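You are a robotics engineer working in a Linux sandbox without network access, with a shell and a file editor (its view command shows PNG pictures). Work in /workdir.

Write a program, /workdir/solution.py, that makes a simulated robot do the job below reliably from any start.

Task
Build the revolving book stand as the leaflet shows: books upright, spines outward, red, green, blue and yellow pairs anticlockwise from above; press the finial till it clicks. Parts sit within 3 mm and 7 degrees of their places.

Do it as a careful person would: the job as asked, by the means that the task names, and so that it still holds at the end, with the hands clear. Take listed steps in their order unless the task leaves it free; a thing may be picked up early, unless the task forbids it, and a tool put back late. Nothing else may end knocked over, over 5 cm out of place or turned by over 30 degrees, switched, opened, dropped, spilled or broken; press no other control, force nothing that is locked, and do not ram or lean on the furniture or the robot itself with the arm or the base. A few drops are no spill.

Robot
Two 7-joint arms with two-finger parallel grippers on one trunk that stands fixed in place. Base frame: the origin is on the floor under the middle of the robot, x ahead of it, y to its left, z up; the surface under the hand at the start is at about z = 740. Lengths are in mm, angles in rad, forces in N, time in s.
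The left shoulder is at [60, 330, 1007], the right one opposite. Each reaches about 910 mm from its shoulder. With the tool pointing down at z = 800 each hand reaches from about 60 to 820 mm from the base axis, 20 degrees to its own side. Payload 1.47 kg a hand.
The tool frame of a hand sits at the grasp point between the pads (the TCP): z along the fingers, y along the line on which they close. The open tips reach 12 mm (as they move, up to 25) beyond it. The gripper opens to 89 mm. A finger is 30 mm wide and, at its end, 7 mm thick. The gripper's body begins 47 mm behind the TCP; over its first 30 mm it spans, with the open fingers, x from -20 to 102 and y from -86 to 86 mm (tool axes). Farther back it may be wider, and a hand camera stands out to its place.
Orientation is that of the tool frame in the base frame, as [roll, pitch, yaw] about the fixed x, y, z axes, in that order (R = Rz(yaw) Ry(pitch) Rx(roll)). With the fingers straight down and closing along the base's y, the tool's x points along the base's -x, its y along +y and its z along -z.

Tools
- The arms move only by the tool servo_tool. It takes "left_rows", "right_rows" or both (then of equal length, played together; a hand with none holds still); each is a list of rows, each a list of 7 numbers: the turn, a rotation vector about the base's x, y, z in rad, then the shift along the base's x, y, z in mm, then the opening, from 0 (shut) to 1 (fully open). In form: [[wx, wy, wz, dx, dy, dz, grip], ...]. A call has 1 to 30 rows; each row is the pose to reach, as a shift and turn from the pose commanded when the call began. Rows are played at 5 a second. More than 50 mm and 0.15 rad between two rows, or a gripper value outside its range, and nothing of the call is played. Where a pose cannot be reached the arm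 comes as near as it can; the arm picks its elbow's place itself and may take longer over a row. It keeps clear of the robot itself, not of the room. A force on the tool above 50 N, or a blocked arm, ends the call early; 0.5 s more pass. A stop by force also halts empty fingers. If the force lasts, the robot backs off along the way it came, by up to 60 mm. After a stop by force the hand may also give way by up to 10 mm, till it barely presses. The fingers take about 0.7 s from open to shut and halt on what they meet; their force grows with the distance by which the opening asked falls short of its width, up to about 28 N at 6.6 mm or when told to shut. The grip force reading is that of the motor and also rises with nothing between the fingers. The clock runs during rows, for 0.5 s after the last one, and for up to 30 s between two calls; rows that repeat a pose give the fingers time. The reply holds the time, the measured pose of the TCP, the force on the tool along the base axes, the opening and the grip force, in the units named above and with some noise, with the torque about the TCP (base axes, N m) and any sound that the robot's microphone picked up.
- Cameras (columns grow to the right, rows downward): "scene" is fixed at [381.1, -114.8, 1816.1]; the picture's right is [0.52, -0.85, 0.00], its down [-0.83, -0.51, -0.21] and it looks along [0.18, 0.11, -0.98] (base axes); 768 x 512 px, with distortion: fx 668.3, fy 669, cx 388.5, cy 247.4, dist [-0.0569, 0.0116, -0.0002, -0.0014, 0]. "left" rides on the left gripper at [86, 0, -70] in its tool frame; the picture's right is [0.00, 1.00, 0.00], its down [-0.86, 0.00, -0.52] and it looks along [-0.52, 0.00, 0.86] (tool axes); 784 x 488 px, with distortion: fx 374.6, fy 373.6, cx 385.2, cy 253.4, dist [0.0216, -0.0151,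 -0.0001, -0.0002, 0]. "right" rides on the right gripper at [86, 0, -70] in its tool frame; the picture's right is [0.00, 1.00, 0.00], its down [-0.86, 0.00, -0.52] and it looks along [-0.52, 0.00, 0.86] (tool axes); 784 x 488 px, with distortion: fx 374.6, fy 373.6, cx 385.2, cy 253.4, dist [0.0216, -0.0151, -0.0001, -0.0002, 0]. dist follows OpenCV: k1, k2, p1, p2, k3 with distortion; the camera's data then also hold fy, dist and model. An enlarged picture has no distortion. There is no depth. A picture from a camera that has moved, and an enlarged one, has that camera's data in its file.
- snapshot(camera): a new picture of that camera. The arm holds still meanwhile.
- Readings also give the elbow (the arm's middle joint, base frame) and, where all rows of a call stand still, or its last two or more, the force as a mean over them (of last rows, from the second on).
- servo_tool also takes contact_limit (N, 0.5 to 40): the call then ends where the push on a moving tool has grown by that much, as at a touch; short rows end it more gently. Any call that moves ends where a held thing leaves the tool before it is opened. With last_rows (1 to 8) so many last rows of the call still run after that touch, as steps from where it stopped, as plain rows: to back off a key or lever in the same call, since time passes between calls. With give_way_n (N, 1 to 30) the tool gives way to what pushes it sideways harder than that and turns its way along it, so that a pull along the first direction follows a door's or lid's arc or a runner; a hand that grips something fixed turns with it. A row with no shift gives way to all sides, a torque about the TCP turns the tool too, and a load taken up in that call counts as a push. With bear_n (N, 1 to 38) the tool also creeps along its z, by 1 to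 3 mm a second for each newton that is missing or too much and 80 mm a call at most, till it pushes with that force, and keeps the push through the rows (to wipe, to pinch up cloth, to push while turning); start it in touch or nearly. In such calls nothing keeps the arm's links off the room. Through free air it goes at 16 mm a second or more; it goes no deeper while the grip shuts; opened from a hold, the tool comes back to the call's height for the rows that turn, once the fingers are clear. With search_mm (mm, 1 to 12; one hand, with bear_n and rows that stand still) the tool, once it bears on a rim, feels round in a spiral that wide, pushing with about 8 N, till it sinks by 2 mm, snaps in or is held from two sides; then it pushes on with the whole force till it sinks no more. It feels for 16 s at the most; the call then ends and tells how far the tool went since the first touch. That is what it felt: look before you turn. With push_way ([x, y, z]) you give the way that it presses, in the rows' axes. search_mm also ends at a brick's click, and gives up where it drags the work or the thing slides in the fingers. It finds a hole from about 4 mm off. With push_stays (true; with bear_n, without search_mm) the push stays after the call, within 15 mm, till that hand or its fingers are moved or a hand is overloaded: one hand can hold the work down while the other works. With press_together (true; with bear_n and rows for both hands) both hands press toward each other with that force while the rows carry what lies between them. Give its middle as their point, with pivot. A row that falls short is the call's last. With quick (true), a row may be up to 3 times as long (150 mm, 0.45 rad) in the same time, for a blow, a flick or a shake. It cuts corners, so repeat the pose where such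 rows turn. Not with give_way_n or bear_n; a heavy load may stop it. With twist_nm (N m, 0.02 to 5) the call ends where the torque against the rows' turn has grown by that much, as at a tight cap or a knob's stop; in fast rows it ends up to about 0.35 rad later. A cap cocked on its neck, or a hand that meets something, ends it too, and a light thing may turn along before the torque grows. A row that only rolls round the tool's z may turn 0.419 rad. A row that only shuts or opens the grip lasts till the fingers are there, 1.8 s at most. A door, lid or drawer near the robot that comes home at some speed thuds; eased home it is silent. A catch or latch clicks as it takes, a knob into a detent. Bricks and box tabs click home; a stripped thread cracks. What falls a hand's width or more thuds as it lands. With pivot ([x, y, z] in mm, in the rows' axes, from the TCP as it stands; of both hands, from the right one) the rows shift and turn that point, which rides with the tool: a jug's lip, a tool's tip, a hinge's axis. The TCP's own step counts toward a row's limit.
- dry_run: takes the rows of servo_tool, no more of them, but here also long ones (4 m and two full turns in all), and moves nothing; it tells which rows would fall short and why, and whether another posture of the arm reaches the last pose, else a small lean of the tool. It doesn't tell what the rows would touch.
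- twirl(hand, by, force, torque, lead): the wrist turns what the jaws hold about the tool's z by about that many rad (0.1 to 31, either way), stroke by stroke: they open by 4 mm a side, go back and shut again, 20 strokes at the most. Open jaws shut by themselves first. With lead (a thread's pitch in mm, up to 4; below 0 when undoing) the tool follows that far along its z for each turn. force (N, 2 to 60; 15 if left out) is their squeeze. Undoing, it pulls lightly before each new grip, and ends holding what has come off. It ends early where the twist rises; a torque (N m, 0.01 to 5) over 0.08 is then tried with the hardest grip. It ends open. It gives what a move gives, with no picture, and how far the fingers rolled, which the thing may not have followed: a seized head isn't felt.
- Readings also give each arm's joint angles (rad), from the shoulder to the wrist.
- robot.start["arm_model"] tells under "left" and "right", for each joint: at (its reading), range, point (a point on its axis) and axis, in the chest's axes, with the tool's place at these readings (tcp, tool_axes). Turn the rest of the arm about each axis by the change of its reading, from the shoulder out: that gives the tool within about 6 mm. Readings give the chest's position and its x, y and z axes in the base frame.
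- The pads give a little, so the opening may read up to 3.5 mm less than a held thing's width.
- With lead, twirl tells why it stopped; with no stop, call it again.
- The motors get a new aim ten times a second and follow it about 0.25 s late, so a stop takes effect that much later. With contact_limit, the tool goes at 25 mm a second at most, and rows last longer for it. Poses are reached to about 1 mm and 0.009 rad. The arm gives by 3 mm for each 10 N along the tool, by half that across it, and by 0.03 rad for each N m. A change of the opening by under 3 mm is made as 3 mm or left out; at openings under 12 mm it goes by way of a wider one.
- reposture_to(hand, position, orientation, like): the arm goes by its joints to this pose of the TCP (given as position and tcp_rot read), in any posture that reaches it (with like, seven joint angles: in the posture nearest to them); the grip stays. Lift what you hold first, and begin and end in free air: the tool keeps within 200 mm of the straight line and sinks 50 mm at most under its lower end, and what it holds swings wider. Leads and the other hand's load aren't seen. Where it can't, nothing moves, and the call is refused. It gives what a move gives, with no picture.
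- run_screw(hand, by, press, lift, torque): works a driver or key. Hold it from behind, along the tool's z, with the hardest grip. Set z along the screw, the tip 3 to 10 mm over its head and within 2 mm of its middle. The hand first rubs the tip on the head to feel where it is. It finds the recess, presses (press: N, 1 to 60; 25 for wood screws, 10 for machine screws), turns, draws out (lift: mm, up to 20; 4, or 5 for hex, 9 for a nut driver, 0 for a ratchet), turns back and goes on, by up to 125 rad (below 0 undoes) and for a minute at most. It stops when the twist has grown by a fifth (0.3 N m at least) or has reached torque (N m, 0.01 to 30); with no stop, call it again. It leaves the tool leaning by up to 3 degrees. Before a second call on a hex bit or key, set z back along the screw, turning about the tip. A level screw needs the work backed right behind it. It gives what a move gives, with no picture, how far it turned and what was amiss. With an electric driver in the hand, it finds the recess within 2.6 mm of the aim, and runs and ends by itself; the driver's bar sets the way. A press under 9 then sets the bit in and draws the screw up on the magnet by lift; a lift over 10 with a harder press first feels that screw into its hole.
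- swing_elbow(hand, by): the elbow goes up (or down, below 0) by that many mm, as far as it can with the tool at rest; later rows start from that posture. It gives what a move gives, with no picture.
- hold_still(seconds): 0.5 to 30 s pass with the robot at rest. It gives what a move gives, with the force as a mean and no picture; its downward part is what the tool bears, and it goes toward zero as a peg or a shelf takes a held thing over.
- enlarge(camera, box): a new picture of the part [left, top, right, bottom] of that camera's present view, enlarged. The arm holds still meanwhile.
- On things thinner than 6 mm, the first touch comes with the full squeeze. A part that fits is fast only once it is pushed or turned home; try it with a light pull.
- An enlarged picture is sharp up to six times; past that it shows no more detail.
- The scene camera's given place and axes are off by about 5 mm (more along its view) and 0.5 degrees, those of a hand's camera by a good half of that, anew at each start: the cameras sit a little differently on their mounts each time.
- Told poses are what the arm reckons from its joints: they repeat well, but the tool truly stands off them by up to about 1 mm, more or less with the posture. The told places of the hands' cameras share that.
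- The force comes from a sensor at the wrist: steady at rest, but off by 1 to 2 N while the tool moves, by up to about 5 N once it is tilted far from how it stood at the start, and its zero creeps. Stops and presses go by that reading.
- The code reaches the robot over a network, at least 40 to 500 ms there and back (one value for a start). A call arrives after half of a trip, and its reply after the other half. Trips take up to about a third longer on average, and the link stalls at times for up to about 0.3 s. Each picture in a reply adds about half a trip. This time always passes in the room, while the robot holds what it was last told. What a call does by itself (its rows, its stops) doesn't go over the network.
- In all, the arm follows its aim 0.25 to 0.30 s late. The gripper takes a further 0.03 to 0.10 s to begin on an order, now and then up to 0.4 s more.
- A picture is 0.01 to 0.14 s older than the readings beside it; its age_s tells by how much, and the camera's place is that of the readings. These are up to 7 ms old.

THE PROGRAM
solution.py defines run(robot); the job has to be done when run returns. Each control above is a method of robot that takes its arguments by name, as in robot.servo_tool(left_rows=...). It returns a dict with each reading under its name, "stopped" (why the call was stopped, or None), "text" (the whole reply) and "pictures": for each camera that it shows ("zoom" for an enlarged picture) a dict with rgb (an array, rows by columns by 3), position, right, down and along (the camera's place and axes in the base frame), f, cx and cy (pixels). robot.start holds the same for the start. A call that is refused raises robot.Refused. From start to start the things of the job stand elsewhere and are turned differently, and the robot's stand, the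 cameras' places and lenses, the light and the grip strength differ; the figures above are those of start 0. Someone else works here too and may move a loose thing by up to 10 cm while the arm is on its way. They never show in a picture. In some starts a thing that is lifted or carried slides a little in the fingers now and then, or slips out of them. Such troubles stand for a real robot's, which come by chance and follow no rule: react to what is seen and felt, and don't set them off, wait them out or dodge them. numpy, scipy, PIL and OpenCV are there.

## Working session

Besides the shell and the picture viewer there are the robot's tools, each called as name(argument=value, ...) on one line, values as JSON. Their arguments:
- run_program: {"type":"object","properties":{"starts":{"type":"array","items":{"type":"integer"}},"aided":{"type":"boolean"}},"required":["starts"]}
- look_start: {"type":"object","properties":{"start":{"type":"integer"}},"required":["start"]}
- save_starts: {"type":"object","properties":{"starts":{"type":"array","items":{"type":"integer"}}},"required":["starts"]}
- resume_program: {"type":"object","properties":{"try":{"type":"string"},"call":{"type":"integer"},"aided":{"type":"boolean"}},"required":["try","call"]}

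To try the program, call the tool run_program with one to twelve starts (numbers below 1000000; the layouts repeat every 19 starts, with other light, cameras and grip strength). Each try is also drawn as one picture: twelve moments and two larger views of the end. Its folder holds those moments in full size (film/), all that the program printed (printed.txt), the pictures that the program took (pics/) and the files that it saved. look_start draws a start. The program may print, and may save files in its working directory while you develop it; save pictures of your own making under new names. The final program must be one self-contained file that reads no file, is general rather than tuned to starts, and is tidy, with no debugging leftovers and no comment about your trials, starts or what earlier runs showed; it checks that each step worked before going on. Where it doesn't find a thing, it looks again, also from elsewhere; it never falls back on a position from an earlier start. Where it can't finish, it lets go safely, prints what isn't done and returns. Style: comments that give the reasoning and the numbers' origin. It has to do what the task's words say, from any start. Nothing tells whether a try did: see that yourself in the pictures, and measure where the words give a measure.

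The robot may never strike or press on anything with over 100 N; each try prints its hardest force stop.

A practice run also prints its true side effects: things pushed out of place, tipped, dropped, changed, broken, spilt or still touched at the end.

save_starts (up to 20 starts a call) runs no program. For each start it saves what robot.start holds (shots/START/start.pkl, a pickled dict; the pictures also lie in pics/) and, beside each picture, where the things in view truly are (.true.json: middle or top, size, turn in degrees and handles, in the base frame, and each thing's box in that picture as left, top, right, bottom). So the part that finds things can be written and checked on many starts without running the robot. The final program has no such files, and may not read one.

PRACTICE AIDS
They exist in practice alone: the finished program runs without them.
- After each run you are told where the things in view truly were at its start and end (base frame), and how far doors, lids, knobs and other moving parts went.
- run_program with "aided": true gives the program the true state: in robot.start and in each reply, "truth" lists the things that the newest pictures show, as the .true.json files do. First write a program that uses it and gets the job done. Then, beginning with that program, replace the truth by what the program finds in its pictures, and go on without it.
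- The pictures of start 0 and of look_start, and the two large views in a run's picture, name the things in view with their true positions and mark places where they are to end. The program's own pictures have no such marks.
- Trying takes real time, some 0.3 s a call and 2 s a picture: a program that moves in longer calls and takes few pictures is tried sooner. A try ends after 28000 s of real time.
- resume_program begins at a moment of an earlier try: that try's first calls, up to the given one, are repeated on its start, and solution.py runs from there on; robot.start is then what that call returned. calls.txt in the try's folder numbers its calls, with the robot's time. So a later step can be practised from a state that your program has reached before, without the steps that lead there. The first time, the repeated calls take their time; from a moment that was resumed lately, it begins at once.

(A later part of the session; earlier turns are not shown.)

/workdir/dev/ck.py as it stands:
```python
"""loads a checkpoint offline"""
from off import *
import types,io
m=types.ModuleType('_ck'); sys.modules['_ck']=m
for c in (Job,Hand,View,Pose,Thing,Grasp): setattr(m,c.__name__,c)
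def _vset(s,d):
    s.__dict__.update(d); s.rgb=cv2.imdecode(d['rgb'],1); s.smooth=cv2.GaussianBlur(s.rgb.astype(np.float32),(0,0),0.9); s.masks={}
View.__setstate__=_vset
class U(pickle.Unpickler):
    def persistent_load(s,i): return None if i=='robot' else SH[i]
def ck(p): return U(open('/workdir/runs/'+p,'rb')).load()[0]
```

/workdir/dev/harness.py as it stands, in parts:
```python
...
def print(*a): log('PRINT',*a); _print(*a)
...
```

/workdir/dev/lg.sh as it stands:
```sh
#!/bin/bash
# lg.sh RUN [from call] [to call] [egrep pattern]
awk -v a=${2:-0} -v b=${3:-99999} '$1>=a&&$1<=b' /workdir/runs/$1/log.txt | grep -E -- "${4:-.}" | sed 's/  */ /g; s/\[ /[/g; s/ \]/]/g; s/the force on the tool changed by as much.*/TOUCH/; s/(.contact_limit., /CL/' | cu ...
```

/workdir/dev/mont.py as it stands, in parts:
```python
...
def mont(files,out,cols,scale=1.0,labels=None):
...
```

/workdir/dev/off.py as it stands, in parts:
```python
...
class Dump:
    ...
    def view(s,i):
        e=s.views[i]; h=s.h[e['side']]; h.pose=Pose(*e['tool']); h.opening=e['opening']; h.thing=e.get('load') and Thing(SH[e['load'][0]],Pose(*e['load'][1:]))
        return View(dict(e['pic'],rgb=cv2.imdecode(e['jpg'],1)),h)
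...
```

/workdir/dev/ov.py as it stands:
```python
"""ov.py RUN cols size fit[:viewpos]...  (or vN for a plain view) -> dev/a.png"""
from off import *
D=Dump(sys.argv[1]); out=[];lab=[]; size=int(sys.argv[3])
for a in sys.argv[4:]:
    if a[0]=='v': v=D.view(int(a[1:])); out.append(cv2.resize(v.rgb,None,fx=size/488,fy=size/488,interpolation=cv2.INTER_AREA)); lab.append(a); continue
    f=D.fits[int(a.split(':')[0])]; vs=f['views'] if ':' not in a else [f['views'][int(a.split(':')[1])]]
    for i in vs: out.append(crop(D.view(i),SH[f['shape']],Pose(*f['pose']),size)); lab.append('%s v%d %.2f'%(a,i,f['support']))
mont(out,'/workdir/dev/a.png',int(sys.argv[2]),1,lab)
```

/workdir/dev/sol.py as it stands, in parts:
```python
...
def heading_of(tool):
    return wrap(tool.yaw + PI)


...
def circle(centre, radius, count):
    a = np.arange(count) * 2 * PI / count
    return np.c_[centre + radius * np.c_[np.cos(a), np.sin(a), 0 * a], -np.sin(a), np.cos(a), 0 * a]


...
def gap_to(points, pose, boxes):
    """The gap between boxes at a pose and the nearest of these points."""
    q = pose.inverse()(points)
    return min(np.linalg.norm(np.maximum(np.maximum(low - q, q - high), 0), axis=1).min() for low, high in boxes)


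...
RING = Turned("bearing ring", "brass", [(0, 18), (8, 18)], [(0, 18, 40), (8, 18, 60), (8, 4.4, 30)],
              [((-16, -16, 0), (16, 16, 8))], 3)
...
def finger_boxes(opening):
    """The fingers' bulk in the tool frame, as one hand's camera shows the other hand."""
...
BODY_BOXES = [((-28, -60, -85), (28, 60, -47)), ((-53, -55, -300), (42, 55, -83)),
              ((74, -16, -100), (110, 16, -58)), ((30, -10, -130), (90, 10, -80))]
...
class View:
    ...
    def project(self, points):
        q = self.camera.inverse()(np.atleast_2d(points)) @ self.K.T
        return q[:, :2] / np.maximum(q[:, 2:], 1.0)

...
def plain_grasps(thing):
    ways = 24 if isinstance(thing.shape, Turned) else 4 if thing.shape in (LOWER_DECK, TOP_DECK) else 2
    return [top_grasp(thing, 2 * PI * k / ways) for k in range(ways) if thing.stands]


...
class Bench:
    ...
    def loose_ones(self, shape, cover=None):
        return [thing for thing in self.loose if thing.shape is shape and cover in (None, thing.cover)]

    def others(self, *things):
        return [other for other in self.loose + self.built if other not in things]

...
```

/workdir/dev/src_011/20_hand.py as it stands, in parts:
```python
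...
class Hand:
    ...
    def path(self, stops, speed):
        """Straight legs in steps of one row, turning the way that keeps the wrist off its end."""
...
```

```bash
cd /workdir/dev && export OMP_NUM_THREADS=1 OPENBLAS_NUM_THREADS=1 && cat off.py && python3 ov.py 013_start32 4 300 39 37 v6 v7 v8 v9
```

```text
import sys,pickle,glob,time; sys.path.insert(0,'/workdir/dev')
from sol import *; from mont import mont
np.set_printoptions(precision=2,suppress=True,linewidth=170)
CAM=Pose([86,0,-70],np.array([[0,1,0],[-np.cos(.5431),0,-np.sin(.5431)],[-np.sin(.5431),0,np.cos(.5431)]]).T)
class FH:
    def __init__(s): s.mount=Pose(); s.balance=np.ones(3); s.opening=0; s.pose=Pose(); s.thing=None
def mkview(pic,h=None,opening=0):
    h=h or FH(); h.opening=opening; v=View(pic,h); v.tool=v.told@CAM.inverse(); return v
def overlay(v,items,k=1,crop=None):
    img=cv2.resize(v.rgb,None,fx=k,fy=k,interpolation=cv2.INTER_CUBIC); U=[]
    for shape,pose in items:
        X=pose(shape.outline(pose.inverse()(v.camera.p))[:,:3]); X=X[v.sees(X)]
        for u in v.project(X):
            U.append(u); cv2.circle(img,tuple(np.round(((u+.5)*k-.5)*16).astype(int).tolist()),12,(255,0,255),-1,cv2.LINE_AA,4)
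    if crop and U:
        c=((np.min(U,0)+np.max(U,0))/2*k).astype(int); x,y=np.clip(c-crop//2,0,np.array(img.shape[1::-1])-crop); img=img[y:y+crop,x:x+crop]
    return img
def score(samples,pose,views,sig=0.2):
    """mean edge strength near samples (callable eye->samples)"""
    tot=[]
    for v in views:
        class S: outline=staticmethod(samples)
        e=Edges(S,pose,v,np.zeros(6),np.zeros(3),())
        w=np.hypot(.6,sig*v.K[0,0]/norm(pose.p-v.camera.p))
        if len(e.points): tot.append((e.strengths/(1+(e.offsets/w)**2)).max(1))
    return np.concatenate(tot).mean()
import sol
SH={s.name:s for s in vars(sol).values() if isinstance(s,Shape)}
class Dump:
    def __init__(s,run):
        s.dir=glob.glob('/workdir/runs/'+(run if 'start' in run else run+'_*'))[0]
        d=pickle.load(open(s.dir+'/dump.pkl','rb')); s.views,s.fits=d['views'],d['fits']; s.h={}; s.d=d
        for k in d['mount']: s.h[k]=FH(); s.h[k].mount=Pose(*d['mount'][k]); s.h[k].balance=d['balance'][k]; s.h[k].side=k
    def view(s,i):
        e=s.views[i]; h=s.h[e['side']]; h.pose=Pose(*e['tool']); h.opening=e['opening']; h.thing=e.get('load') and Thing(SH[e['load'][0]],Pose(*e['load'][1:]))
        return View(dict(e['pic'],rgb=cv2.imdecode(e['jpg'],1)),h)
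    def args(s,k):
        f=s.fits[k]
        return dict(shape=SH[f['shape']],guess=Pose(*f['guess']),views=[s.view(i) for i in f['views']],spread=f['spread'],about=f['about'],screens=[Thing(SH[n],Pose(p,R)) for n,p,R in f['screens']])
def crop(v,shape,pose,size):
    X=pose(shape.outline(pose.inverse()(v.camera.p))[:,:3]); X=X[v.sees(X)]; U=v.project(X)
    if not len(U): return cv2.resize(v.rgb,(size,size))
    c=(U.min(0)+U.max(0))/2; k=size/((U.max(0)-U.min(0)).max()*1.15+10)
    img=cv2.warpAffine(v.rgb,np.array([[k,0,size/2-k*c[0]],[0,k,size/2-k*c[1]]]),(size,size),flags=cv2.INTER_CUBIC)
    for u in (U-c)*k+size/2: cv2.circle(img,tuple(np.round(u*16).astype(int).tolist()),12,(255,0,255),-1,cv2.LINE_AA,4)
    return img
```

View /workdir/dev/a.png

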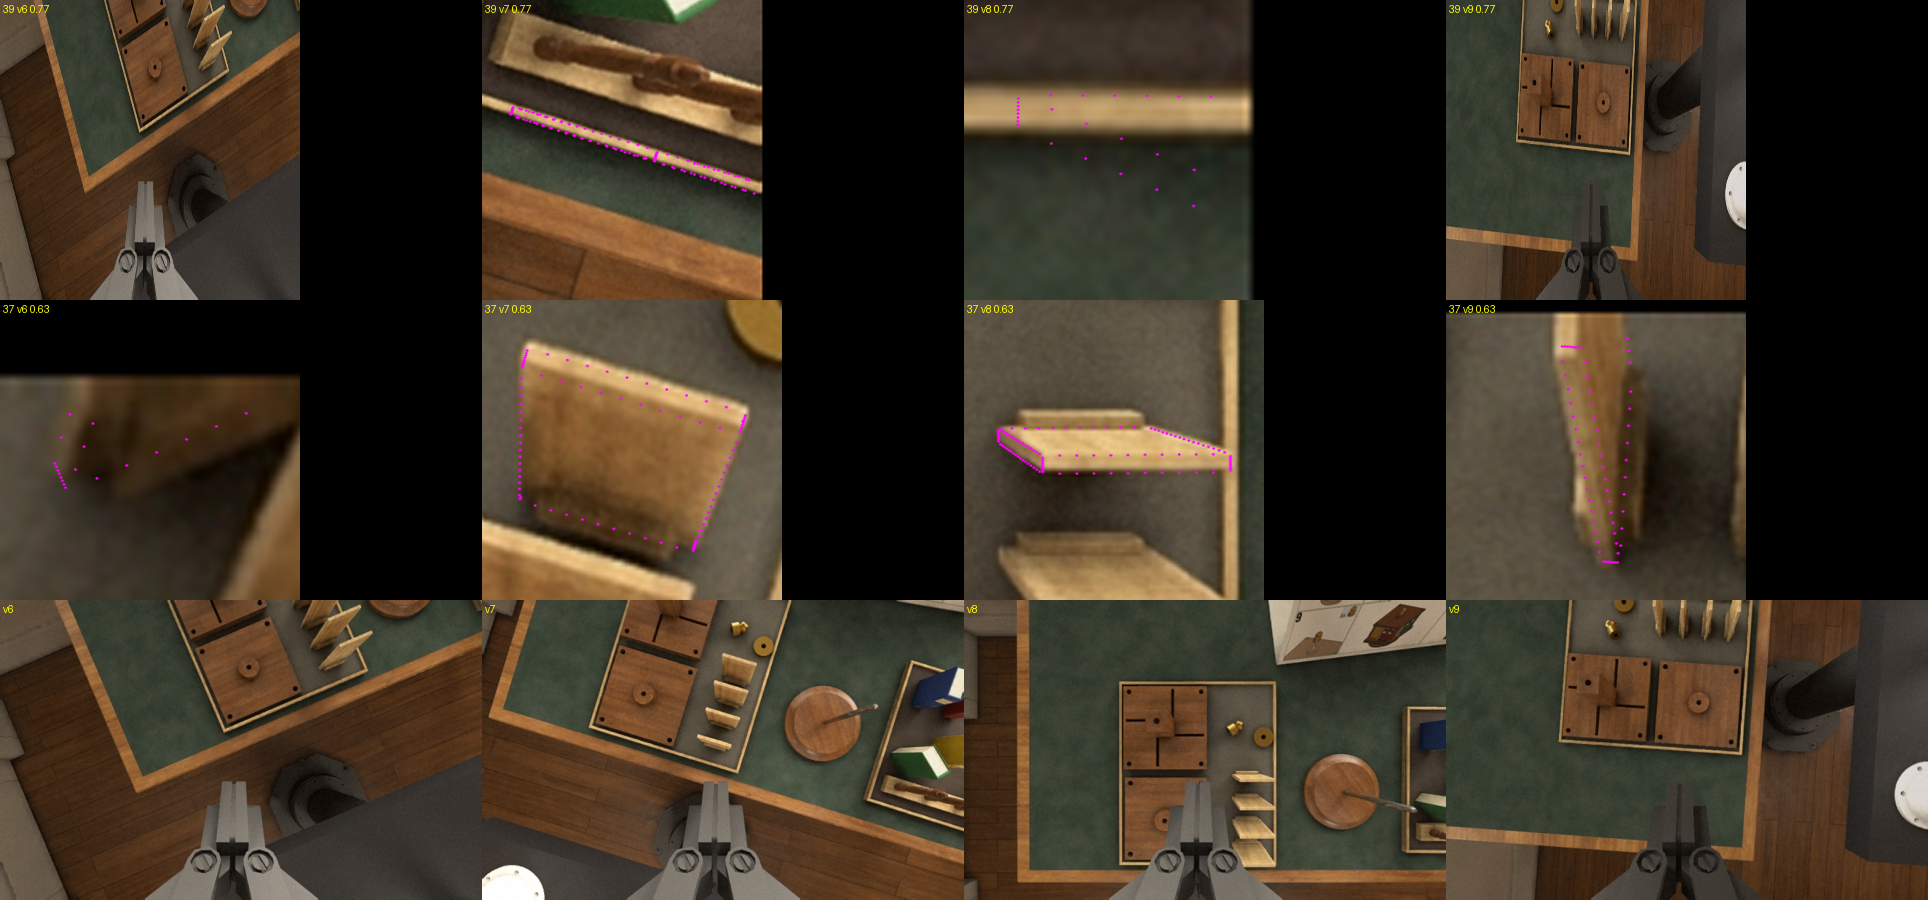

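```bash
cd /workdir/dev && export OMP_NUM_THREADS=1 OPENBLAS_NUM_THREADS=1 && ls ../runs/013_start31 && cat > /tmp/a.py <<'Q'
import sys; sys.path.insert(0,'/workdir/dev')
from ck import *
j=ck('013_start31/ck_53.pkl'); ring=j.loose_ones(RING)[0]; h=j.left
for g in plain_grasps(ring):
    B=finger_boxes(g.opening)+BODY_BOXES
    print('%.0f'%np.degrees(heading_of(g)),'fix %.1f'%gap_to(j.fixtures,g,B),'parts %.1f'%min(gap_to(t.cloud,g,B) for t in j.others(ring)),'fingers only %.1f'%min(gap_to(t.cloud,g,finger_boxes(g.opening)) for t in j.others(ring)))
D=Dump('013_start31'); v=D.view(20); img=cv2.resize(v.rgb,None,fx=2,fy=2,interpolation=cv2.INTER_CUBIC)
for u in v.project(j.fixtures): cv2.circle(img,tuple((u*2+.5).astype(int).tolist()),1,(255,0,255),-1)
mont([img],'/workdir/dev/a.png',1,1,[''])
Q
python3 /tmp/a.py
```

```text
calls.txt
ck_0.pkl
ck_33.pkl
ck_53.pkl
dump.pkl
film
film.png
log.txt
pics
printed.txt
solution.py
-0 fix 0.0 parts 12.7 fingers only 25.6
15 fix 0.0 parts 0.1 fingers only 13.0
30 fix 0.0 parts 0.0 fingers only 0.0
45 fix 2.8 parts 0.0 fingers only 0.0
60 fix 7.8 parts 0.0 fingers only 0.0
75 fix 13.7 parts 0.0 fingers only 0.0
90 fix 19.3 parts 0.0 fingers only 0.0
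105 fix 12.4 parts 0.0 fingers only 0.0
120 fix 6.8 parts 0.0 fingers only 0.0
135 fix 2.6 parts 0.0 fingers only 9.0
150 fix 0.0 parts 0.0 fingers only 17.4
165 fix 0.0 parts 0.0 fingers only 24.0
180 fix 0.0 parts 0.0 fingers only 25.6
-165 fix 0.0 parts 0.0 fingers only 13.0
-150 fix 0.0 parts 0.0 fingers only 0.0
-135 fix 2.8 parts 0.0 fingers only 0.0
-120 fix 7.8 parts 0.0 fingers only 0.0
-105 fix 13.7 parts 0.0 fingers only 0.0
-90 fix 19.3 parts 0.0 fingers only 0.0
-75 fix 12.4 parts 0.0 fingers only 0.0
-60 fix 6.8 parts 0.0 fingers only 0.0
-45 fix 2.6 parts 0.0 fingers only 9.0
-30 fix 0.0 parts 4.6 fingers only 17.4
-15 fix 0.0 parts 10.9 fingers only 24.0
```

View /workdir/dev/a.png

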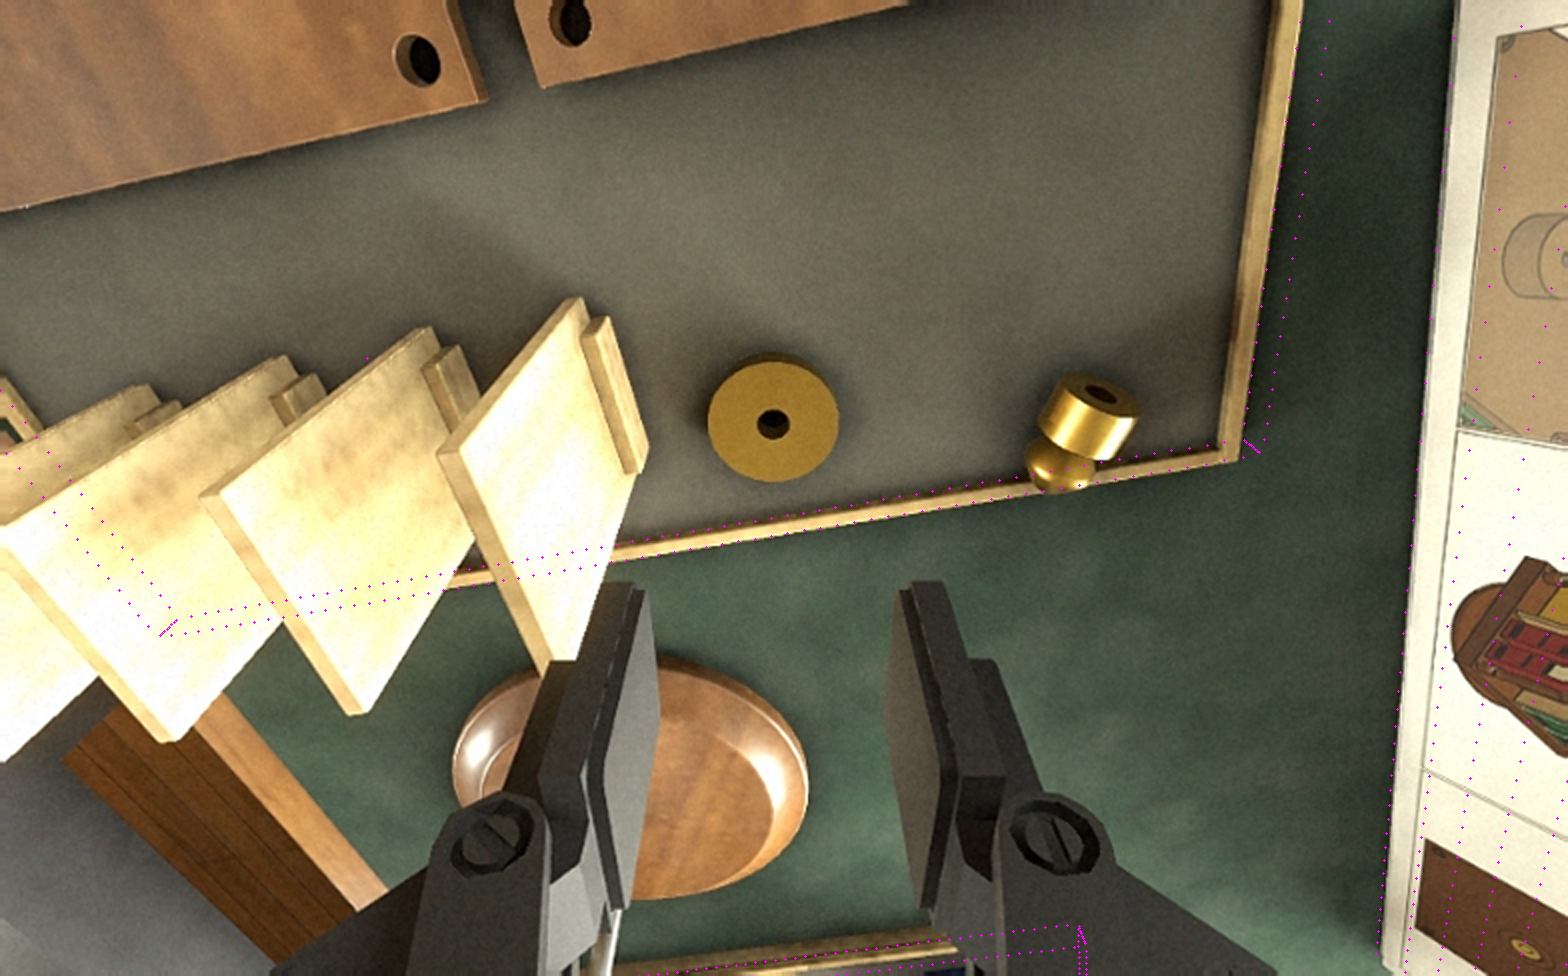

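```bash
cd /workdir && W=300 dev/lg.sh 013_start33 200 600 'PRINT|RESTOCK|STEP|PICK' | sed 's/; [a-z]* book.*//' | cut -c1-260
```

```text
202 394 PICK partition [480.52 44.84 747.9] yaw 90.18 lean [0. 0.] up [-0. 0. 1.] bottom 748.00 grasp [480.52 44.84 835.51] yaw 90.18 lean [-0. -0.] w 5.00 room 15.00 cost 0.00 set 0.00
295 508 STEP setting up the right camera
317 553 RESTOCK missing [('post', None)] 2228 post [380. -345. 751.] -0; post [380. -457. 750.] 0; post [381. -290. 752.] 0
317 553 STEP post 1
321 567 PICK post [380.15 -291.3 750.02] yaw -0.00 lean [-0.05 0.65] up [0. -0.01 1.] bottom 750.00 grasp [380.07 -290.22 844.96] yaw -75.00 lean [0.05 -0.65] w 13.00 room 15.00 cost 0.00 set 0.00
339 593 STEP post 2
345 604 PICK post [379.3 -458.36 750.03] yaw -0.00 lean [0.65 -0.36] up [-0.01 0.01 1.] bottom 750.00 grasp [380.38 -458.96 844.96] yaw 165.00 lean [-0.65 0.36] w 13.00 room 15.00 cost 0.00 set 0.00
368 636 STEP post 3
372 642 PICK post [379.56 -347.32 750.02] yaw 0.00 lean [0.56 0.37] up [-0.01 -0.01 1.] bottom 750.00 grasp [380.49 -346.71 844.96] yaw -135.00 lean [-0.56 -0.37] w 13.00 room 15.00 cost 0.00 set 0.00
391 670 STEP post 4
391 670 PRINT post 4, attempt 1: no post is in sight
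399 685 RESTOCK missing [] 2228 post [379. -403. 750.] 0; finial [387. 382. 751.] -30 up [-1. -0. -0.]; top deck [401. 192. 748.] -0
403 698 PICK post [380.51 -403.16 750.02] yaw -0.00 lean [-0.29 0.6] up [0.01 -0.01 1.] bottom 750.00 grasp [380.03 -402.16 844.96] yaw -60.00 lean [0.29 -0.6] w 13.00 room 15.00 cost 0.00 set 0.00
410 710 PRINT post 4, attempt 2: the post slipped out of the fingers
419 728 RESTOCK missing [('post', None)] 2228 finial [387. 382. 751.] -30 up [-1. -0. -0.]; top deck [401. 192. 748.] -0
427 751 RESTOCK missing [('post', None)] 2228 finial [387. 382. 751.] -30 up [-1. -0. -0.]; top deck [401. 192. 748.] -0
436 779 RESTOCK missing [] 2228 post [382. -406. 752.] -0; finial [385. 377. 752.] -30 up [-1. -0. -0.1]; top deck [402. 192. 748.] -0
439 811 PRINT post 4, attempt 3: the post is not where it was seen
447 828 RESTOCK missing [('post', None)] 2228 finial [385. 377. 752.] -30 up [-1. -0. -0.1]; top deck [402. 192. 748.] -0
456 853 RESTOCK missing [('post', None)] 2228 finial [385. 377. 752.] -30 up [-1. -0. -0.1]; top deck [402. 192. 748.] -0
465 881 RESTOCK missing [('post', None)] 2228 finial [387. 379. 755.] -28 up [-1. -0. -0.1]; top deck [401. 191. 748.] -0
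466 902 PRINT post 4, attempt 4: no post is in sight
474 919 RESTOCK missing [] 2228 post [403. -345. 748.] -37; finial [387. 379. 755.] -28 up [-1. -0. -0.1]; top deck [401. 191. 748.] -0
479 934 PICK post [403.56 -344.4 750.77] yaw -36.87 lean [22.56 2.55] up [-0.27 -0.28 0.92] bottom 750.00
479 934 PRINT post 4, attempt 5: there is no room for the fingers round the post
489 955 RESTOCK missing [] 2228 post [403. -345. 749.] -37; finial [387. 379. 755.] -28 up [-1. -0. -0.1]; top deck [401. 191. 748.] -0
495 967 PICK post [403.77 -344.29 750.77] yaw -36.87 lean [22.55 2.55] up [-0.27 -0.28 0.92] bottom 750.00
495 967 PRINT post 4, attempt 6: there is no room for the fingers round the post
504 987 RESTOCK missing [] 2228 post [403. -344. 749.] -37; finial [387. 379. 755.] -28 up [-1. -0. -0.1]; top deck [401. 191. 748.] -0
509 996 PICK post [403.29 -344.73 750.78] yaw -36.79 lean [22.74 2.75] up [-0.27 -0.28 0.92] bottom 750.00
509 996 PRINT post 4, attempt 7: there is no room for the fingers round the post
519 1018 RESTOCK missing [] 2228 post [403. -344. 748.] -37; finial [387. 379. 755.] -28 up [-1. -0. -0.1]; top deck [401. 191. 748.] -0
524 1027 PICK post [402.95 -344.4 750.78] yaw -36.82 lean [22.85 2.54] up [-0.27 -0.28 0.92] bottom 750.00
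524 1027 PRINT post 4, attempt 8: there is no room for the fingers round the post
524 1027 PRINT Not done: post 4, red book 1, red book 2, green book 1, green book 2, blue book 1, blue book 2, yellow book 1, yellow book 2, checking yellow book 2, checking yellow book 1, checking blue book 2, checking blue book 1, checking green book 2, chec
```

```bash
cd /workdir/dev && export OMP_NUM_THREADS=1 OPENBLAS_NUM_THREADS=1 && W=220 ./lg.sh 013_start33 403 419 '\. |fit#.* post' | head -50;  W=220 ./lg.sh 013_start33 474 479 'fit#.* (post|book)' | tail -8
```

```text
403 698 fit#262 post [112] s=0.81 [379.21 -400.86 755.04] yaw -0.00 lean [-0.29 0.6] step [0.81 0.8 -0.84] [-0.36 0.14 -0.]
403 698 PICK post [380.51 -403.16 750.02] yaw -0.00 lean [-0.29 0.6] up [0.01 -0.01 1.] bottom 750.00 grasp [380.03 -402.16 844.96] yaw -60.00 lean [0.29 -0.6] w 13.00 room 15.00 cost 0.00 set 0.00
404 700 . r ser 2 [2.2 -1.1 -12.] -> [380.1, -401.9, 886.5] F [0.0, 0.7, -0.3] o 28.10 j357 [-0.31 -0.17 -2.18] 
405 703 . r ser 9 [-0.1 -0. -42.] CL5) -> [380.2, -402.5, 845.2] F [-0.1, 0.6, -0.3] o 28.10 j357 [-0.34 -0.16 -2.19] 
406 704 . r ser 1 [0. 0. 0.] -> [380.4, -402.5, 845.5] F [-0.1, 0.6, -0.1] o 13.20 j357 [-0.34 -0.16 -2.19] 
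407 704 fit#263 post [113] s=0.75 [380.1 -402.83 750.37] yaw -0.02 lean [0.18 0.26] step [0.1 -0.25 0.34] [0.3 0.54 0.]
408 706 . r ser 4 [0. 0. 25.] -> [380.0, -402.2, 869.8] F [0.2, 0.4, -0.5] o 13.20 j357 [-0.33 -0.17 -2.18] 
409 708 . r ser 3 [0. 0. 57.8] -> [380.2, -402.1, 927.8] F [0.1, 0.7, -0.5] o 13.20 j357 [-0.3 -0.17 -2.17] 
410 710 . r ser 20 [44. 116.8 42.1] -> [407.5, -329.3, 928.2] F [0.2, 0.1, 0.0] o 0.00 j357 [0.02 -0. -0.83] {'stopped': 'stopped in row 10 (right hand): the held thing left the tool; the commanded pose is now the measur
411 712 . r ser 2 [0. 0. 18.] -> [407.2, -329.6, 946.7] F [0.1, 0.5, 0.0] o 0.00 j357 [0.02 0. -0.83] 
412 716 . r ser 17 [-83.2 34.4 13.7] -> [324.3, -295.3, 959.8] F [0.1, 0.4, -0.2] o 0.00 j357 [-0.25 -0.18 -2.44] 
414 720 . r ser 14 [114.1 50.2 0.1] -> [438.8, -245.0, 959.8] F [0.2, 0.5, 0.2] o 0.00 j357 [0.02 0.01 -1.] 
416 724 . r ser 14 [54.5 -112.8 -0.] -> [493.4, -357.5, 959.9] F [-0.1, 0.1, 0.1] o 0.00 j357 [-0.01 -0. 0.26] 
418 728 . r ser 14 [-110.3 -58.2 0.] -> [382.4, -415.6, 959.6] F [0.1, 0.6, -0.1] o 0.00 j357 [0.04 0.02 1.57] 
419 728 fit#265 book [114, 115, 116, 117] s=0.73 [463.17 -287.61 747.33] yaw 175.97 lean [-0.06 0.13] step [-0.46 0.22 -0.02] [0. 0.08 0.07]
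419 728 fit#267 post [114, 115, 116, 117] s=0.00 [407.5 -329.1 833.07] yaw -72.50 lean [0.06 -0.1] step [0. 0. 0.] [0. 0. 0.]
419 728 fit#268 post [114, 115, 116, 117] s=0.19 [484.82 -370.07 750.78] yaw -0.00 lean [-0.62 0.22] step [-2.71 4.62 0.77] [-0.22 -0.62 -0.]
419 728 fit#269 post [114, 115, 116, 117] s=0.14 [550.12 -397.91 747.11] yaw -0.00 lean [0.74 -0.59] step [0.75 4.58 -2.9] [0.59 0.74 0.]
419 728 fit#270 post [114, 115, 116, 117] s=0.09 [275.51 -156.81 751.16] yaw 0.00 lean [-0.37 -0.45] step [-1.8 -1.69 1.16] [0.45 -0.37 0.]
419 728 fit#271 post [114, 115, 116, 117] s=0.08 [311.05 -173.57 749.12] yaw 0.00 lean [0.7 0.11] step [4.65 0.03 -0.88] [-0.11 0.7 0.]
419 728 fit#272 post [114, 115, 116, 117] s=0.17 [469.34 -369.59 755.54] yaw 0.01 lean [-1.51 -0.67] step [8.05 -1.66 5.52] [0.67 -1.51 -0.]
419 728 fit#273 post [114, 115, 116, 117] s=0.12 [515.13 -202.19 776.9] yaw -96.96 lean [-0.78 0.47] step [1.5 -1.2 4.33] [0.63 -0.31 -0.]
419 728 fit#274 post [114, 115, 116, 117] s=0.15 [518.25 -197.35 773.17] yaw -96.70 lean [-0.84 -1.2] step [-1.74 1. 0.02] [0.47 1.42 0.]
419 728 fit#275 post [114, 115, 116, 117] s=0.21 [380.34 -401.11 754.71] yaw -0.02 lean [-0.31 0.58] step [-0.35 1.87 4.71] [-0.02 0.05 0.]
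419 728 fit#276 post [114, 115, 116, 117] s=0.20 [510.96 -269.18 744.33] yaw 123.95 lean [13.05 -30.99] step [-4.4 -6.92 -0.46] [-1.64 1.55 -0.]
419 728 RESTOCK missing [('post', None)] 2228 finial [387. 382. 751.] -30 up [-1. -0. -0.]; top deck [401. 192. 748.] -0; blue book [556. -287. 748.] 179; yellow book [463. -346. 747.] -180; green book [645. -450. 739.] 
474 919 fit#497 post [139, 140, 141, 142] s=0.32 [293.97 -361.03 738.03] yaw 90.09 lean [0.38 87.26] step [3.56 -4.67 0.62] [0.98 -1.72 0.]
474 919 fit#498 post [139, 140, 141, 142] s=0.31 [346.16 -751.88 849.43] yaw -56.76 lean [-42.86 39.81] step [-0.82 -0. 1.53] [8.82 2.08 0.]
474 919 fit#499 post [139, 140, 141, 142] s=0.31 [293.35 -511.45 740.05] yaw 82.94 lean [0.92 88.82] step [-5.18 -4.15 0.56] [1.03 1.14 0.]
474 919 fit#500 post [139, 140, 141, 142] s=0.71 [440.35 -339.16 838.38] yaw 87.77 lean [-22.67 -3.46] step [-0.35 0.59 5.53] [-1.57 3.83 -0.]
476 931 fit#501 post [143] s=0.85 [403.93 -346.36 754.29] yaw -37.02 lean [21.93 2.41] step [0.26 -3.1 6.12] [1.25 0.11 -0.]
478 934 fit#502 post [144] s=0.84 [405.41 -344.7 753.99] yaw -36.87 lean [22.56 2.55] step [0.44 2.65 0.35] [-0.51 0.4 -0.]
479 934 fit#503 book [145] s=0.73 [462.79 -286.92 745.21] yaw 175.96 lean [0.04 0.04] step [0.49 0.29 -2.8] [0.04 -0.14 0.04]
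479 934 fit#504 book [145] s=0.86 [463.36 -346.01 748.91] yaw -179.24 lean [-0.36 -0.01] step [0.28 1.44 1.45] [-0.14 -0.02 0.06]
```

```bash
cd /workdir/dev && export OMP_NUM_THREADS=1 OPENBLAS_NUM_THREADS=1 && python3 ov.py 013_start33 2 440 v114 v115 v116 v117
```

```text
(no output)
```

View /workdir/dev/a.png

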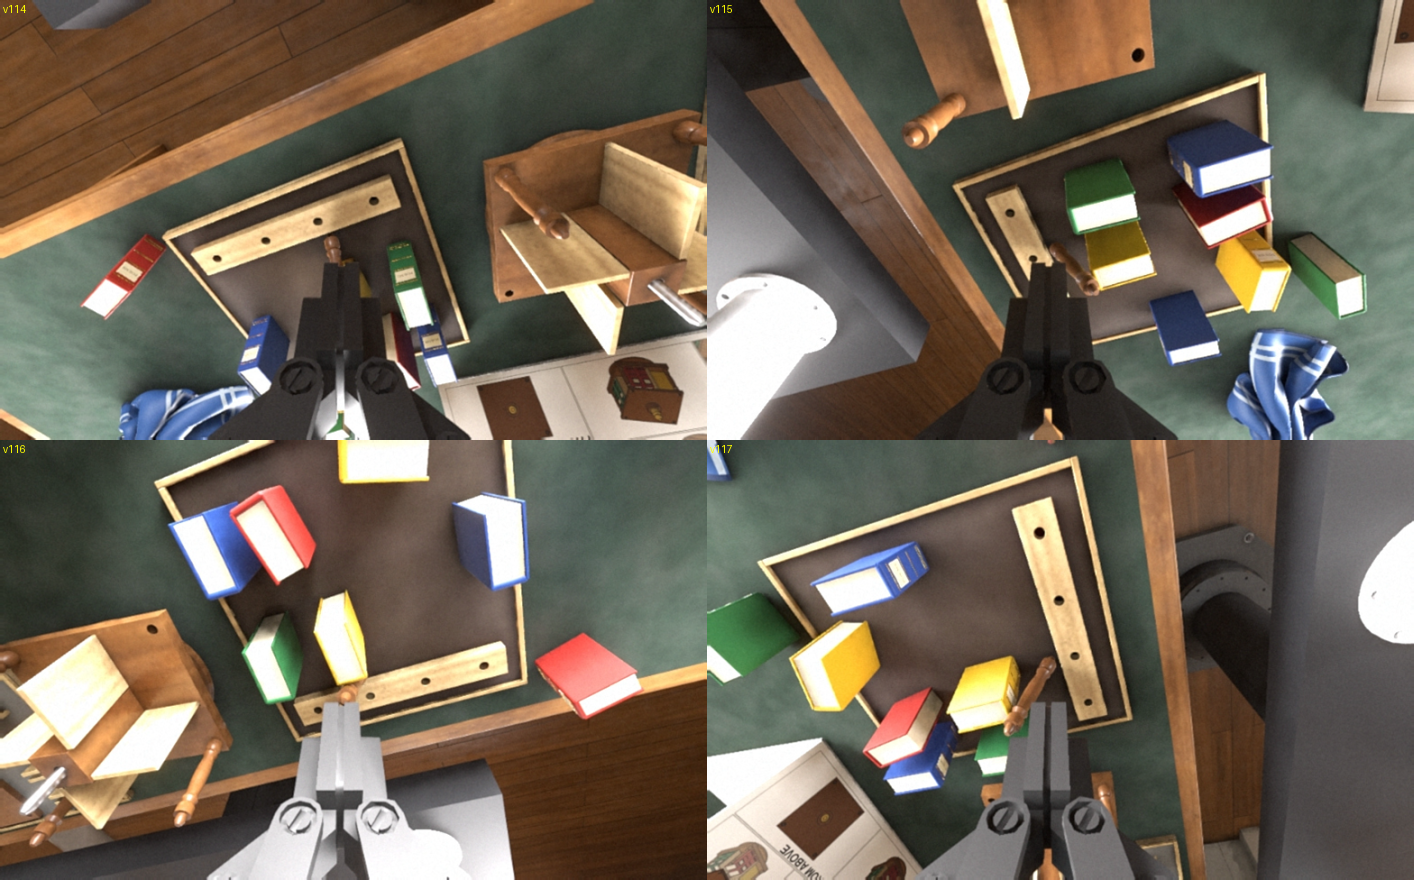

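```bash
cd /workdir && W=200 dev/lg.sh 013_start34 0 800 'PRINT|STEP' | cut -c1-110 | sed -n '5,36p'; W=200 dev/lg.sh 013_start34 118 128 'partition|\. |SETTLE' | head -24
```

```text
100 227 STEP partition 1
122 259 PRINT partition 1, attempt 1: the partition does not sit in its place
130 275 STEP partition 2
158 316 STEP partition 3
185 356 STEP partition 4
207 387 STEP setting up the right camera
229 431 STEP post 1
251 467 STEP post 2
278 507 STEP post 3
301 542 STEP post 4
323 572 STEP red book 1
333 587 PRINT red book 1, attempt 1: the red book slipped out of the fingers
386 701 STEP red book 2
418 753 STEP green book 1
456 820 STEP green book 2
490 874 STEP blue book 1
524 934 STEP blue book 2
551 979 PRINT blue book 2, attempt 1: the blue book does not stand on the deck
578 1062 PRINT blue book 2, attempt 2: no blue book is in sight
609 1164 PRINT blue book 2, attempt 3: no blue book is in sight
636 1248 PRINT blue book 2, attempt 4: no blue book is in sight
663 1333 PRINT blue book 2, attempt 5: no blue book is in sight
692 1424 PRINT blue book 2, attempt 6: no blue book is in sight
702 1450 PRINT blue book 2, attempt 7: the book is not where it was seen
726 1526 PRINT blue book 2, attempt 8: the book is not where it was seen
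726 1526 PRINT Not done: blue book 2, yellow book 1, yellow book 2, checking yellow book 2, checking yellow bo
118 254 . l ser 5 [0. 0. -7.] CL4.0) -> [565.2, -83.1, 863.1] F [0.2, -0.4, -0.3] o 5.00 j357 [0.58 -0.44 0.91] 
119 256 . l ser 6 [0. 0. -7.7] CL4.0) -> [564.8, -83.2, 858.4] F [-0.1, -0.1, 0.4] o 5.00 j357 [0.61 -0.47 0.92] {'stopped': "stopped in row 6 (left hand): TOUCH
119 256 LOWER partition True [563.87 -83.45 770.77] 771.72
120 257 . l ser 1 [0. 0. 0.] -> [564.9, -83.0, 858.2] F [0.1, -0.3, -0.1] o 16.80 j357 [0.6 -0.47 0.92] 
121 259 . l ser 3 [0. 0. 87.7] -> [565.0, -83.1, 946.1] F [0.1, -0.1, -0.2] o 16.80 j357 [0.61 -0.41 0.88] 
122 259 fit#99 partition [39] s=0.81 [561.21 -83.75 772.78] yaw 179.93 lean [1.56 -1.61] step [1.61 1.74 1.03] [-1.7 -1.71 -0.26]
122 259 PRINT partition 1, attempt 1: the partition does not sit in its place
123 263 . l ser 13 [23.2 87. 13.9] -> [587.9, 4.4, 960.1] F [0.2, -0.2, -0.4] o 0.00 j357 [0.41 -0.22 1.99] 
125 267 . l ser 14 [26.9 -79. -0.] -> [614.7, -74.7, 959.7] F [0.1, 0.0, 0.1] o 0.00 j357 [0.55 -0.45 0.55] 
127 271 . l ser 15 [-75.7 -87.4 0.] -> [538.8, -163.0, 959.8] F [0.2, 0.0, -0.2] o 0.00 j357 [0.69 -0.57 -0.78] 
```

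```bash
cd /workdir && W=200 dev/lg.sh 013_start34 534 551 '.' | cut -c1-170;  W=200 dev/lg.sh 013_start34 552 560 'fit#.* book' | cut -c1-130;  W=230 dev/lg.sh 013_start34 333 386 'PICK|LOWER|SEE_BOOK|PRINT'
```

```text
534 949 . r ser 3 [0. 0. 59.5] -> [444.0, -412.2, 909.6] F [-0.5, -0.2, -0.7] o 24.10 j357 [-0.5 -0.12 -0.15] 
535 954 . r ser 20 [222. 276.5 0.] -> [666.1, -135.9, 908.7] F [-0.6, -0.1, -0.7] o 24.10 j357 [-0.1 0.06 -2.5] 
536 956 . r ser 8 [-59.8 111.8 50.9] -> [606.0, -23.8, 959.6] F [-0.1, 0.0, -0.6] o 24.10 j357 [0.04 -0.03 -2.67] 
537 956 fit#299 book [168] s=0.52 [585.95 -25.33 882.11] yaw 3.01 lean [0.27 0.04] step [-0.53 -0. -0.21] [-0. -0.1 0.]
537 956 fit#300 book [168] s=0.52 [587.01 -25.27 888.31] yaw 3.01 lean [0.23 0.03] step [0.45 0. 6.] [0. -0.14 -0.]
537 956 fit#301 book [168] s=0.81 [589.26 -25.16 881.91] yaw 3.01 lean [-2.03 -0.08] step [0.27 -0. 0.33] [-0. -2.4 0.]
537 956 fit#302 book [168] s=0.87 [588.17 -25.21 885.88] yaw 3.01 lean [-2.69 -0.12] step [-1.58 -0. 4.48] [-0. -3.07 0.]
537 956 fit#303 book [168] s=0.63 [585.99 -26.09 882.12] yaw 3.15 lean [0.26 0.31] step [0. -0.41 0.] [-0.28 -0. 0.13]
537 956 SEE_LOAD blue book n 31 moved [0.42 -0.76 0.24] [0.28 -0.1 -0.13]
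538 956 fit#304 lower deck [169] s=0.93 [520.89 -69.34 766.02] yaw 3.04 lean [-0.02 -0.02] step [0.71 -0.4 0.4] [0.06 -0.15 0.03]
539 959 . r ser 2 [1.1 -0.1 -9.6] -> [606.9, -24.0, 950.9] F [-0.3, -0.2, -0.5] o 24.10 j357 [-0. 0.01 -2.69] 
539 959 SETTLE [-0.18 0.66 0.24] yaw 0.05 lean [0.01 -0.2]
540 963 . r ser 18 [0.1 -0.1 -85.] CL4) -> [607.3, -24.3, 865.6] F [-0.3, -0.3, -0.6] o 24.10 j357 [0.01 -0.01 -2.68] 
541 963 fit#305 book [170] s=0.52 [587.42 -25.85 787.8] yaw 3.09 lean [-0. -0.23] step [-0.21 -0. -0.21] [0. 0. -0.]
541 963 fit#306 book [170] s=0.55 [587.57 -25.84 787.56] yaw 3.09 lean [-0.01 -0.23] step [-0.08 -0. -0.44] [0. -0.01 -0.]
541 963 fit#307 book [170] s=0.81 [590.6 -25.68 787.39] yaw 3.09 lean [-2.1 -0.34] step [0.65 0. 0.07] [0. -2.1 -0.]
541 963 fit#308 book [170] s=0.81 [590.63 -25.68 787.33] yaw 3.09 lean [-2.09 -0.34] step [0.7 0. -0.] [0. -2.09 -0.]
541 963 fit#309 book [170] s=0.60 [587.42 -25.73 787.8] yaw 3.05 lean [-0. -0.17] step [0. 0.18 0.] [-0.06 0. -0.04]
541 963 SEE_LOAD blue book n 31 moved [0.21 0.12 0.21] [0.06 0. 0.04]
542 963 fit#310 lower deck [171] s=0.67 [521.02 -69.39 766.27] yaw 2.96 lean [-0.04 0.08] step [0.12 0.03 0.24] [-0.1 -0.01 -0.07]
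543 965 . r ser 2 [0.4 -0.1 -1.6] -> [607.3, -24.3, 864.1] F [-0.3, -0.2, -0.7] o 24.10 j357 [0.01 -0.01 -2.68] 
543 965 SETTLE [-0.22 0.55 0.05] yaw 0.08 lean [0.02 -0.24]
544 966 . r ser 1 [0. 0. -1.] CL3) -> [607.4, -24.5, 862.8] F [-0.4, -0.2, -0.4] o 24.10 j357 [0.02 -0.01 -2.68] 
545 968 . r ser 6 [0. 0. -7.7] CL3) -> [607.9, -24.4, 860.2] F [-0.5, -0.3, 1.2] o 24.10 j357 [0.02 -0.01 -2.68] {'stopped': "stopped in row 6 (right hand): TOUCH
545 968 LOWER blue book True [587.94 -25.83 782.42] 781.25
546 969 . r ser 1 [0. 0. 0.] -> [607.9, -24.4, 860.0] F [-0.4, -0.2, 0.2] o 30.00 j357 [0.02 -0.01 -2.68] 
547 971 . r ser 3 [8. 0.4 22.] -> [616.1, -23.9, 882.0] F [-0.4, -0.2, -0.2] o 30.00 j357 [0.02 -0.01 -2.69] 
548 972 . r ser 3 [0. 0. 63.9] -> [615.8, -24.5, 945.7] F [-0.3, 0.0, -0.1] o 30.00 j357 [0.03 -0.02 -2.68] 
549 977 . r ser 20 [-7.5 -1. 1.6] -> [608.5, -25.1, 947.7] F [-0.2, -0.2, 0.1] o 11.90 j357 [-0.38 0.25 -0.08] 
550 979 . r ser 6 [-1.2 -0.1 0.2] -> [607.1, -25.3, 947.8] F [0.0, -0.5, 0.0] o 11.90 j357 [-0.47 0.36 0.28] 
551 979 fit#311 lower deck [172] s=0.92 [520.39 -68.89 765.92] yaw 2.97 lean [0.14 -0.03] step [-0.46 0.44 -0.35] [0.11 0.17 0.01]
551 979 fit#312 book [172] s=0.10 [589.52 -25.07 780.73] yaw 2.90 lean [0.17 0.] step [2.2 0.18 -0.03] [-0.03 0.03 -0.16]
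551 979 fit#313 book [172] s=0.25 [596.98 -29.78 780.74] yaw 2.57 lean [0.12 -0.05] step [9.36 -4.95 -0.01] [0.02 -0.02 -0.49]
551 979 PRINT blue book 2, attempt 1: the blue book does not stand on the deck
559 996 fit#315 book [173, 174, 175, 176] s=0.33 [581.02 -25.65 787.52] yaw -0.61 lean [0.03 -0.14] step [-6.92 0.58 5.09] [-0.02 
559 996 fit#324 book [173, 174, 175, 176] s=0.14 [235.58 -215.31 744.78] yaw 66.21 lean [-0.01 0.01] step [2.51 2.19 -3.22] [-0.01
559 996 fit#325 book [173, 174, 175, 176] s=0.17 [794.06 -265.83 739.19] yaw 151.31 lean [0.03 -0.01] step [4.05 -0.17 -0.81] [0.0
559 996 fit#326 book [173, 174, 175, 176] s=0.10 [220.08 -233.43 735.] yaw 60.79 lean [-0. 0.02] step [2.71 1.48 -5.] [-0.01 0.02 
559 996 fit#327 book [173, 174, 175, 176] s=0.35 [929.88 103.28 740.91] yaw 34.88 lean [-0.04 -0.] step [-0.49 1.3 0.91] [-0.03 -0
559 996 fit#328 book [173, 174, 175, 176] s=0.32 [569.04 -18.29 781.11] yaw 3.46 lean [0.17 0.08] step [-5.2 8.51 0.62] [-0.03 0.0
559 996 fit#329 book [173, 174, 175, 176] s=0.26 [456.23 -409.41 754.9] yaw 178.73 lean [0. 0.01] step [6.8 -2.87 6.9] [0.03 -0. -
559 996 fit#330 book [173, 174, 175, 176] s=0.33 [581.05 -27.47 787.51] yaw 2.70 lean [0.11 0.07] step [-5.74 -1.29 7.04] [-0.02 -
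559 996 fit#331 book [173, 174, 175, 176] s=0.14 [908.77 216.04 773.93] yaw 14.47 lean [-28. -47.65] step [-2.59 3.83 0.2] [1.19 -
559 996 fit#332 book [173, 174, 175, 176] s=0.12 [874.71 193.98 780.31] yaw -173.26 lean [61.95 23.74] step [-3.12 0.68 -3.78] [0.
559 996 fit#333 book [173, 174, 175, 176] s=0.29 [901.47 223.24 763.33] yaw -145.02 lean [-30.94 -38.25] step [0.51 -4.02 2.22] [4
333 587 PRINT red book 1, attempt 1: the red book slipped out of the fingers
354 645 PICK red book [317.93 -341.37 740.] yaw 75.43 lean [-0. -0.] up [0. -0. 1.] bottom 740.00 grasp [322.84 -322.49 816.92] yaw -104.57 lean [0. 0.] w 24.00 room 15.00 cost 0.00 set 0.00
374 677 LOWER red book True [452.9 -77.23 780.86] 781.04
381 693 SEE_BOOK [23.51 -0.87 -0.23] yaw 0.31 lean [0.49 0.03]
386 701 SEE_BOOK [-0.56 -0.7 -0.23] yaw -0.01 lean [0.3 0.08]
```

```bash
cd /workdir/dev && export OMP_NUM_THREADS=1 OPENBLAS_NUM_THREADS=1 && python3 ov.py 013_start34 2 400 v173 v174 v175 v176; W=200 ./lg.sh 013_start34 552 702 'fit#.* book' | awk '$0 ~ /s=0\.[4-9]/' | grep -E '\[6[0-9][0-9]\.[0-9]* -?[0-9]{1,2}\.' | cut -c1-150
```

```text
(no output)
```

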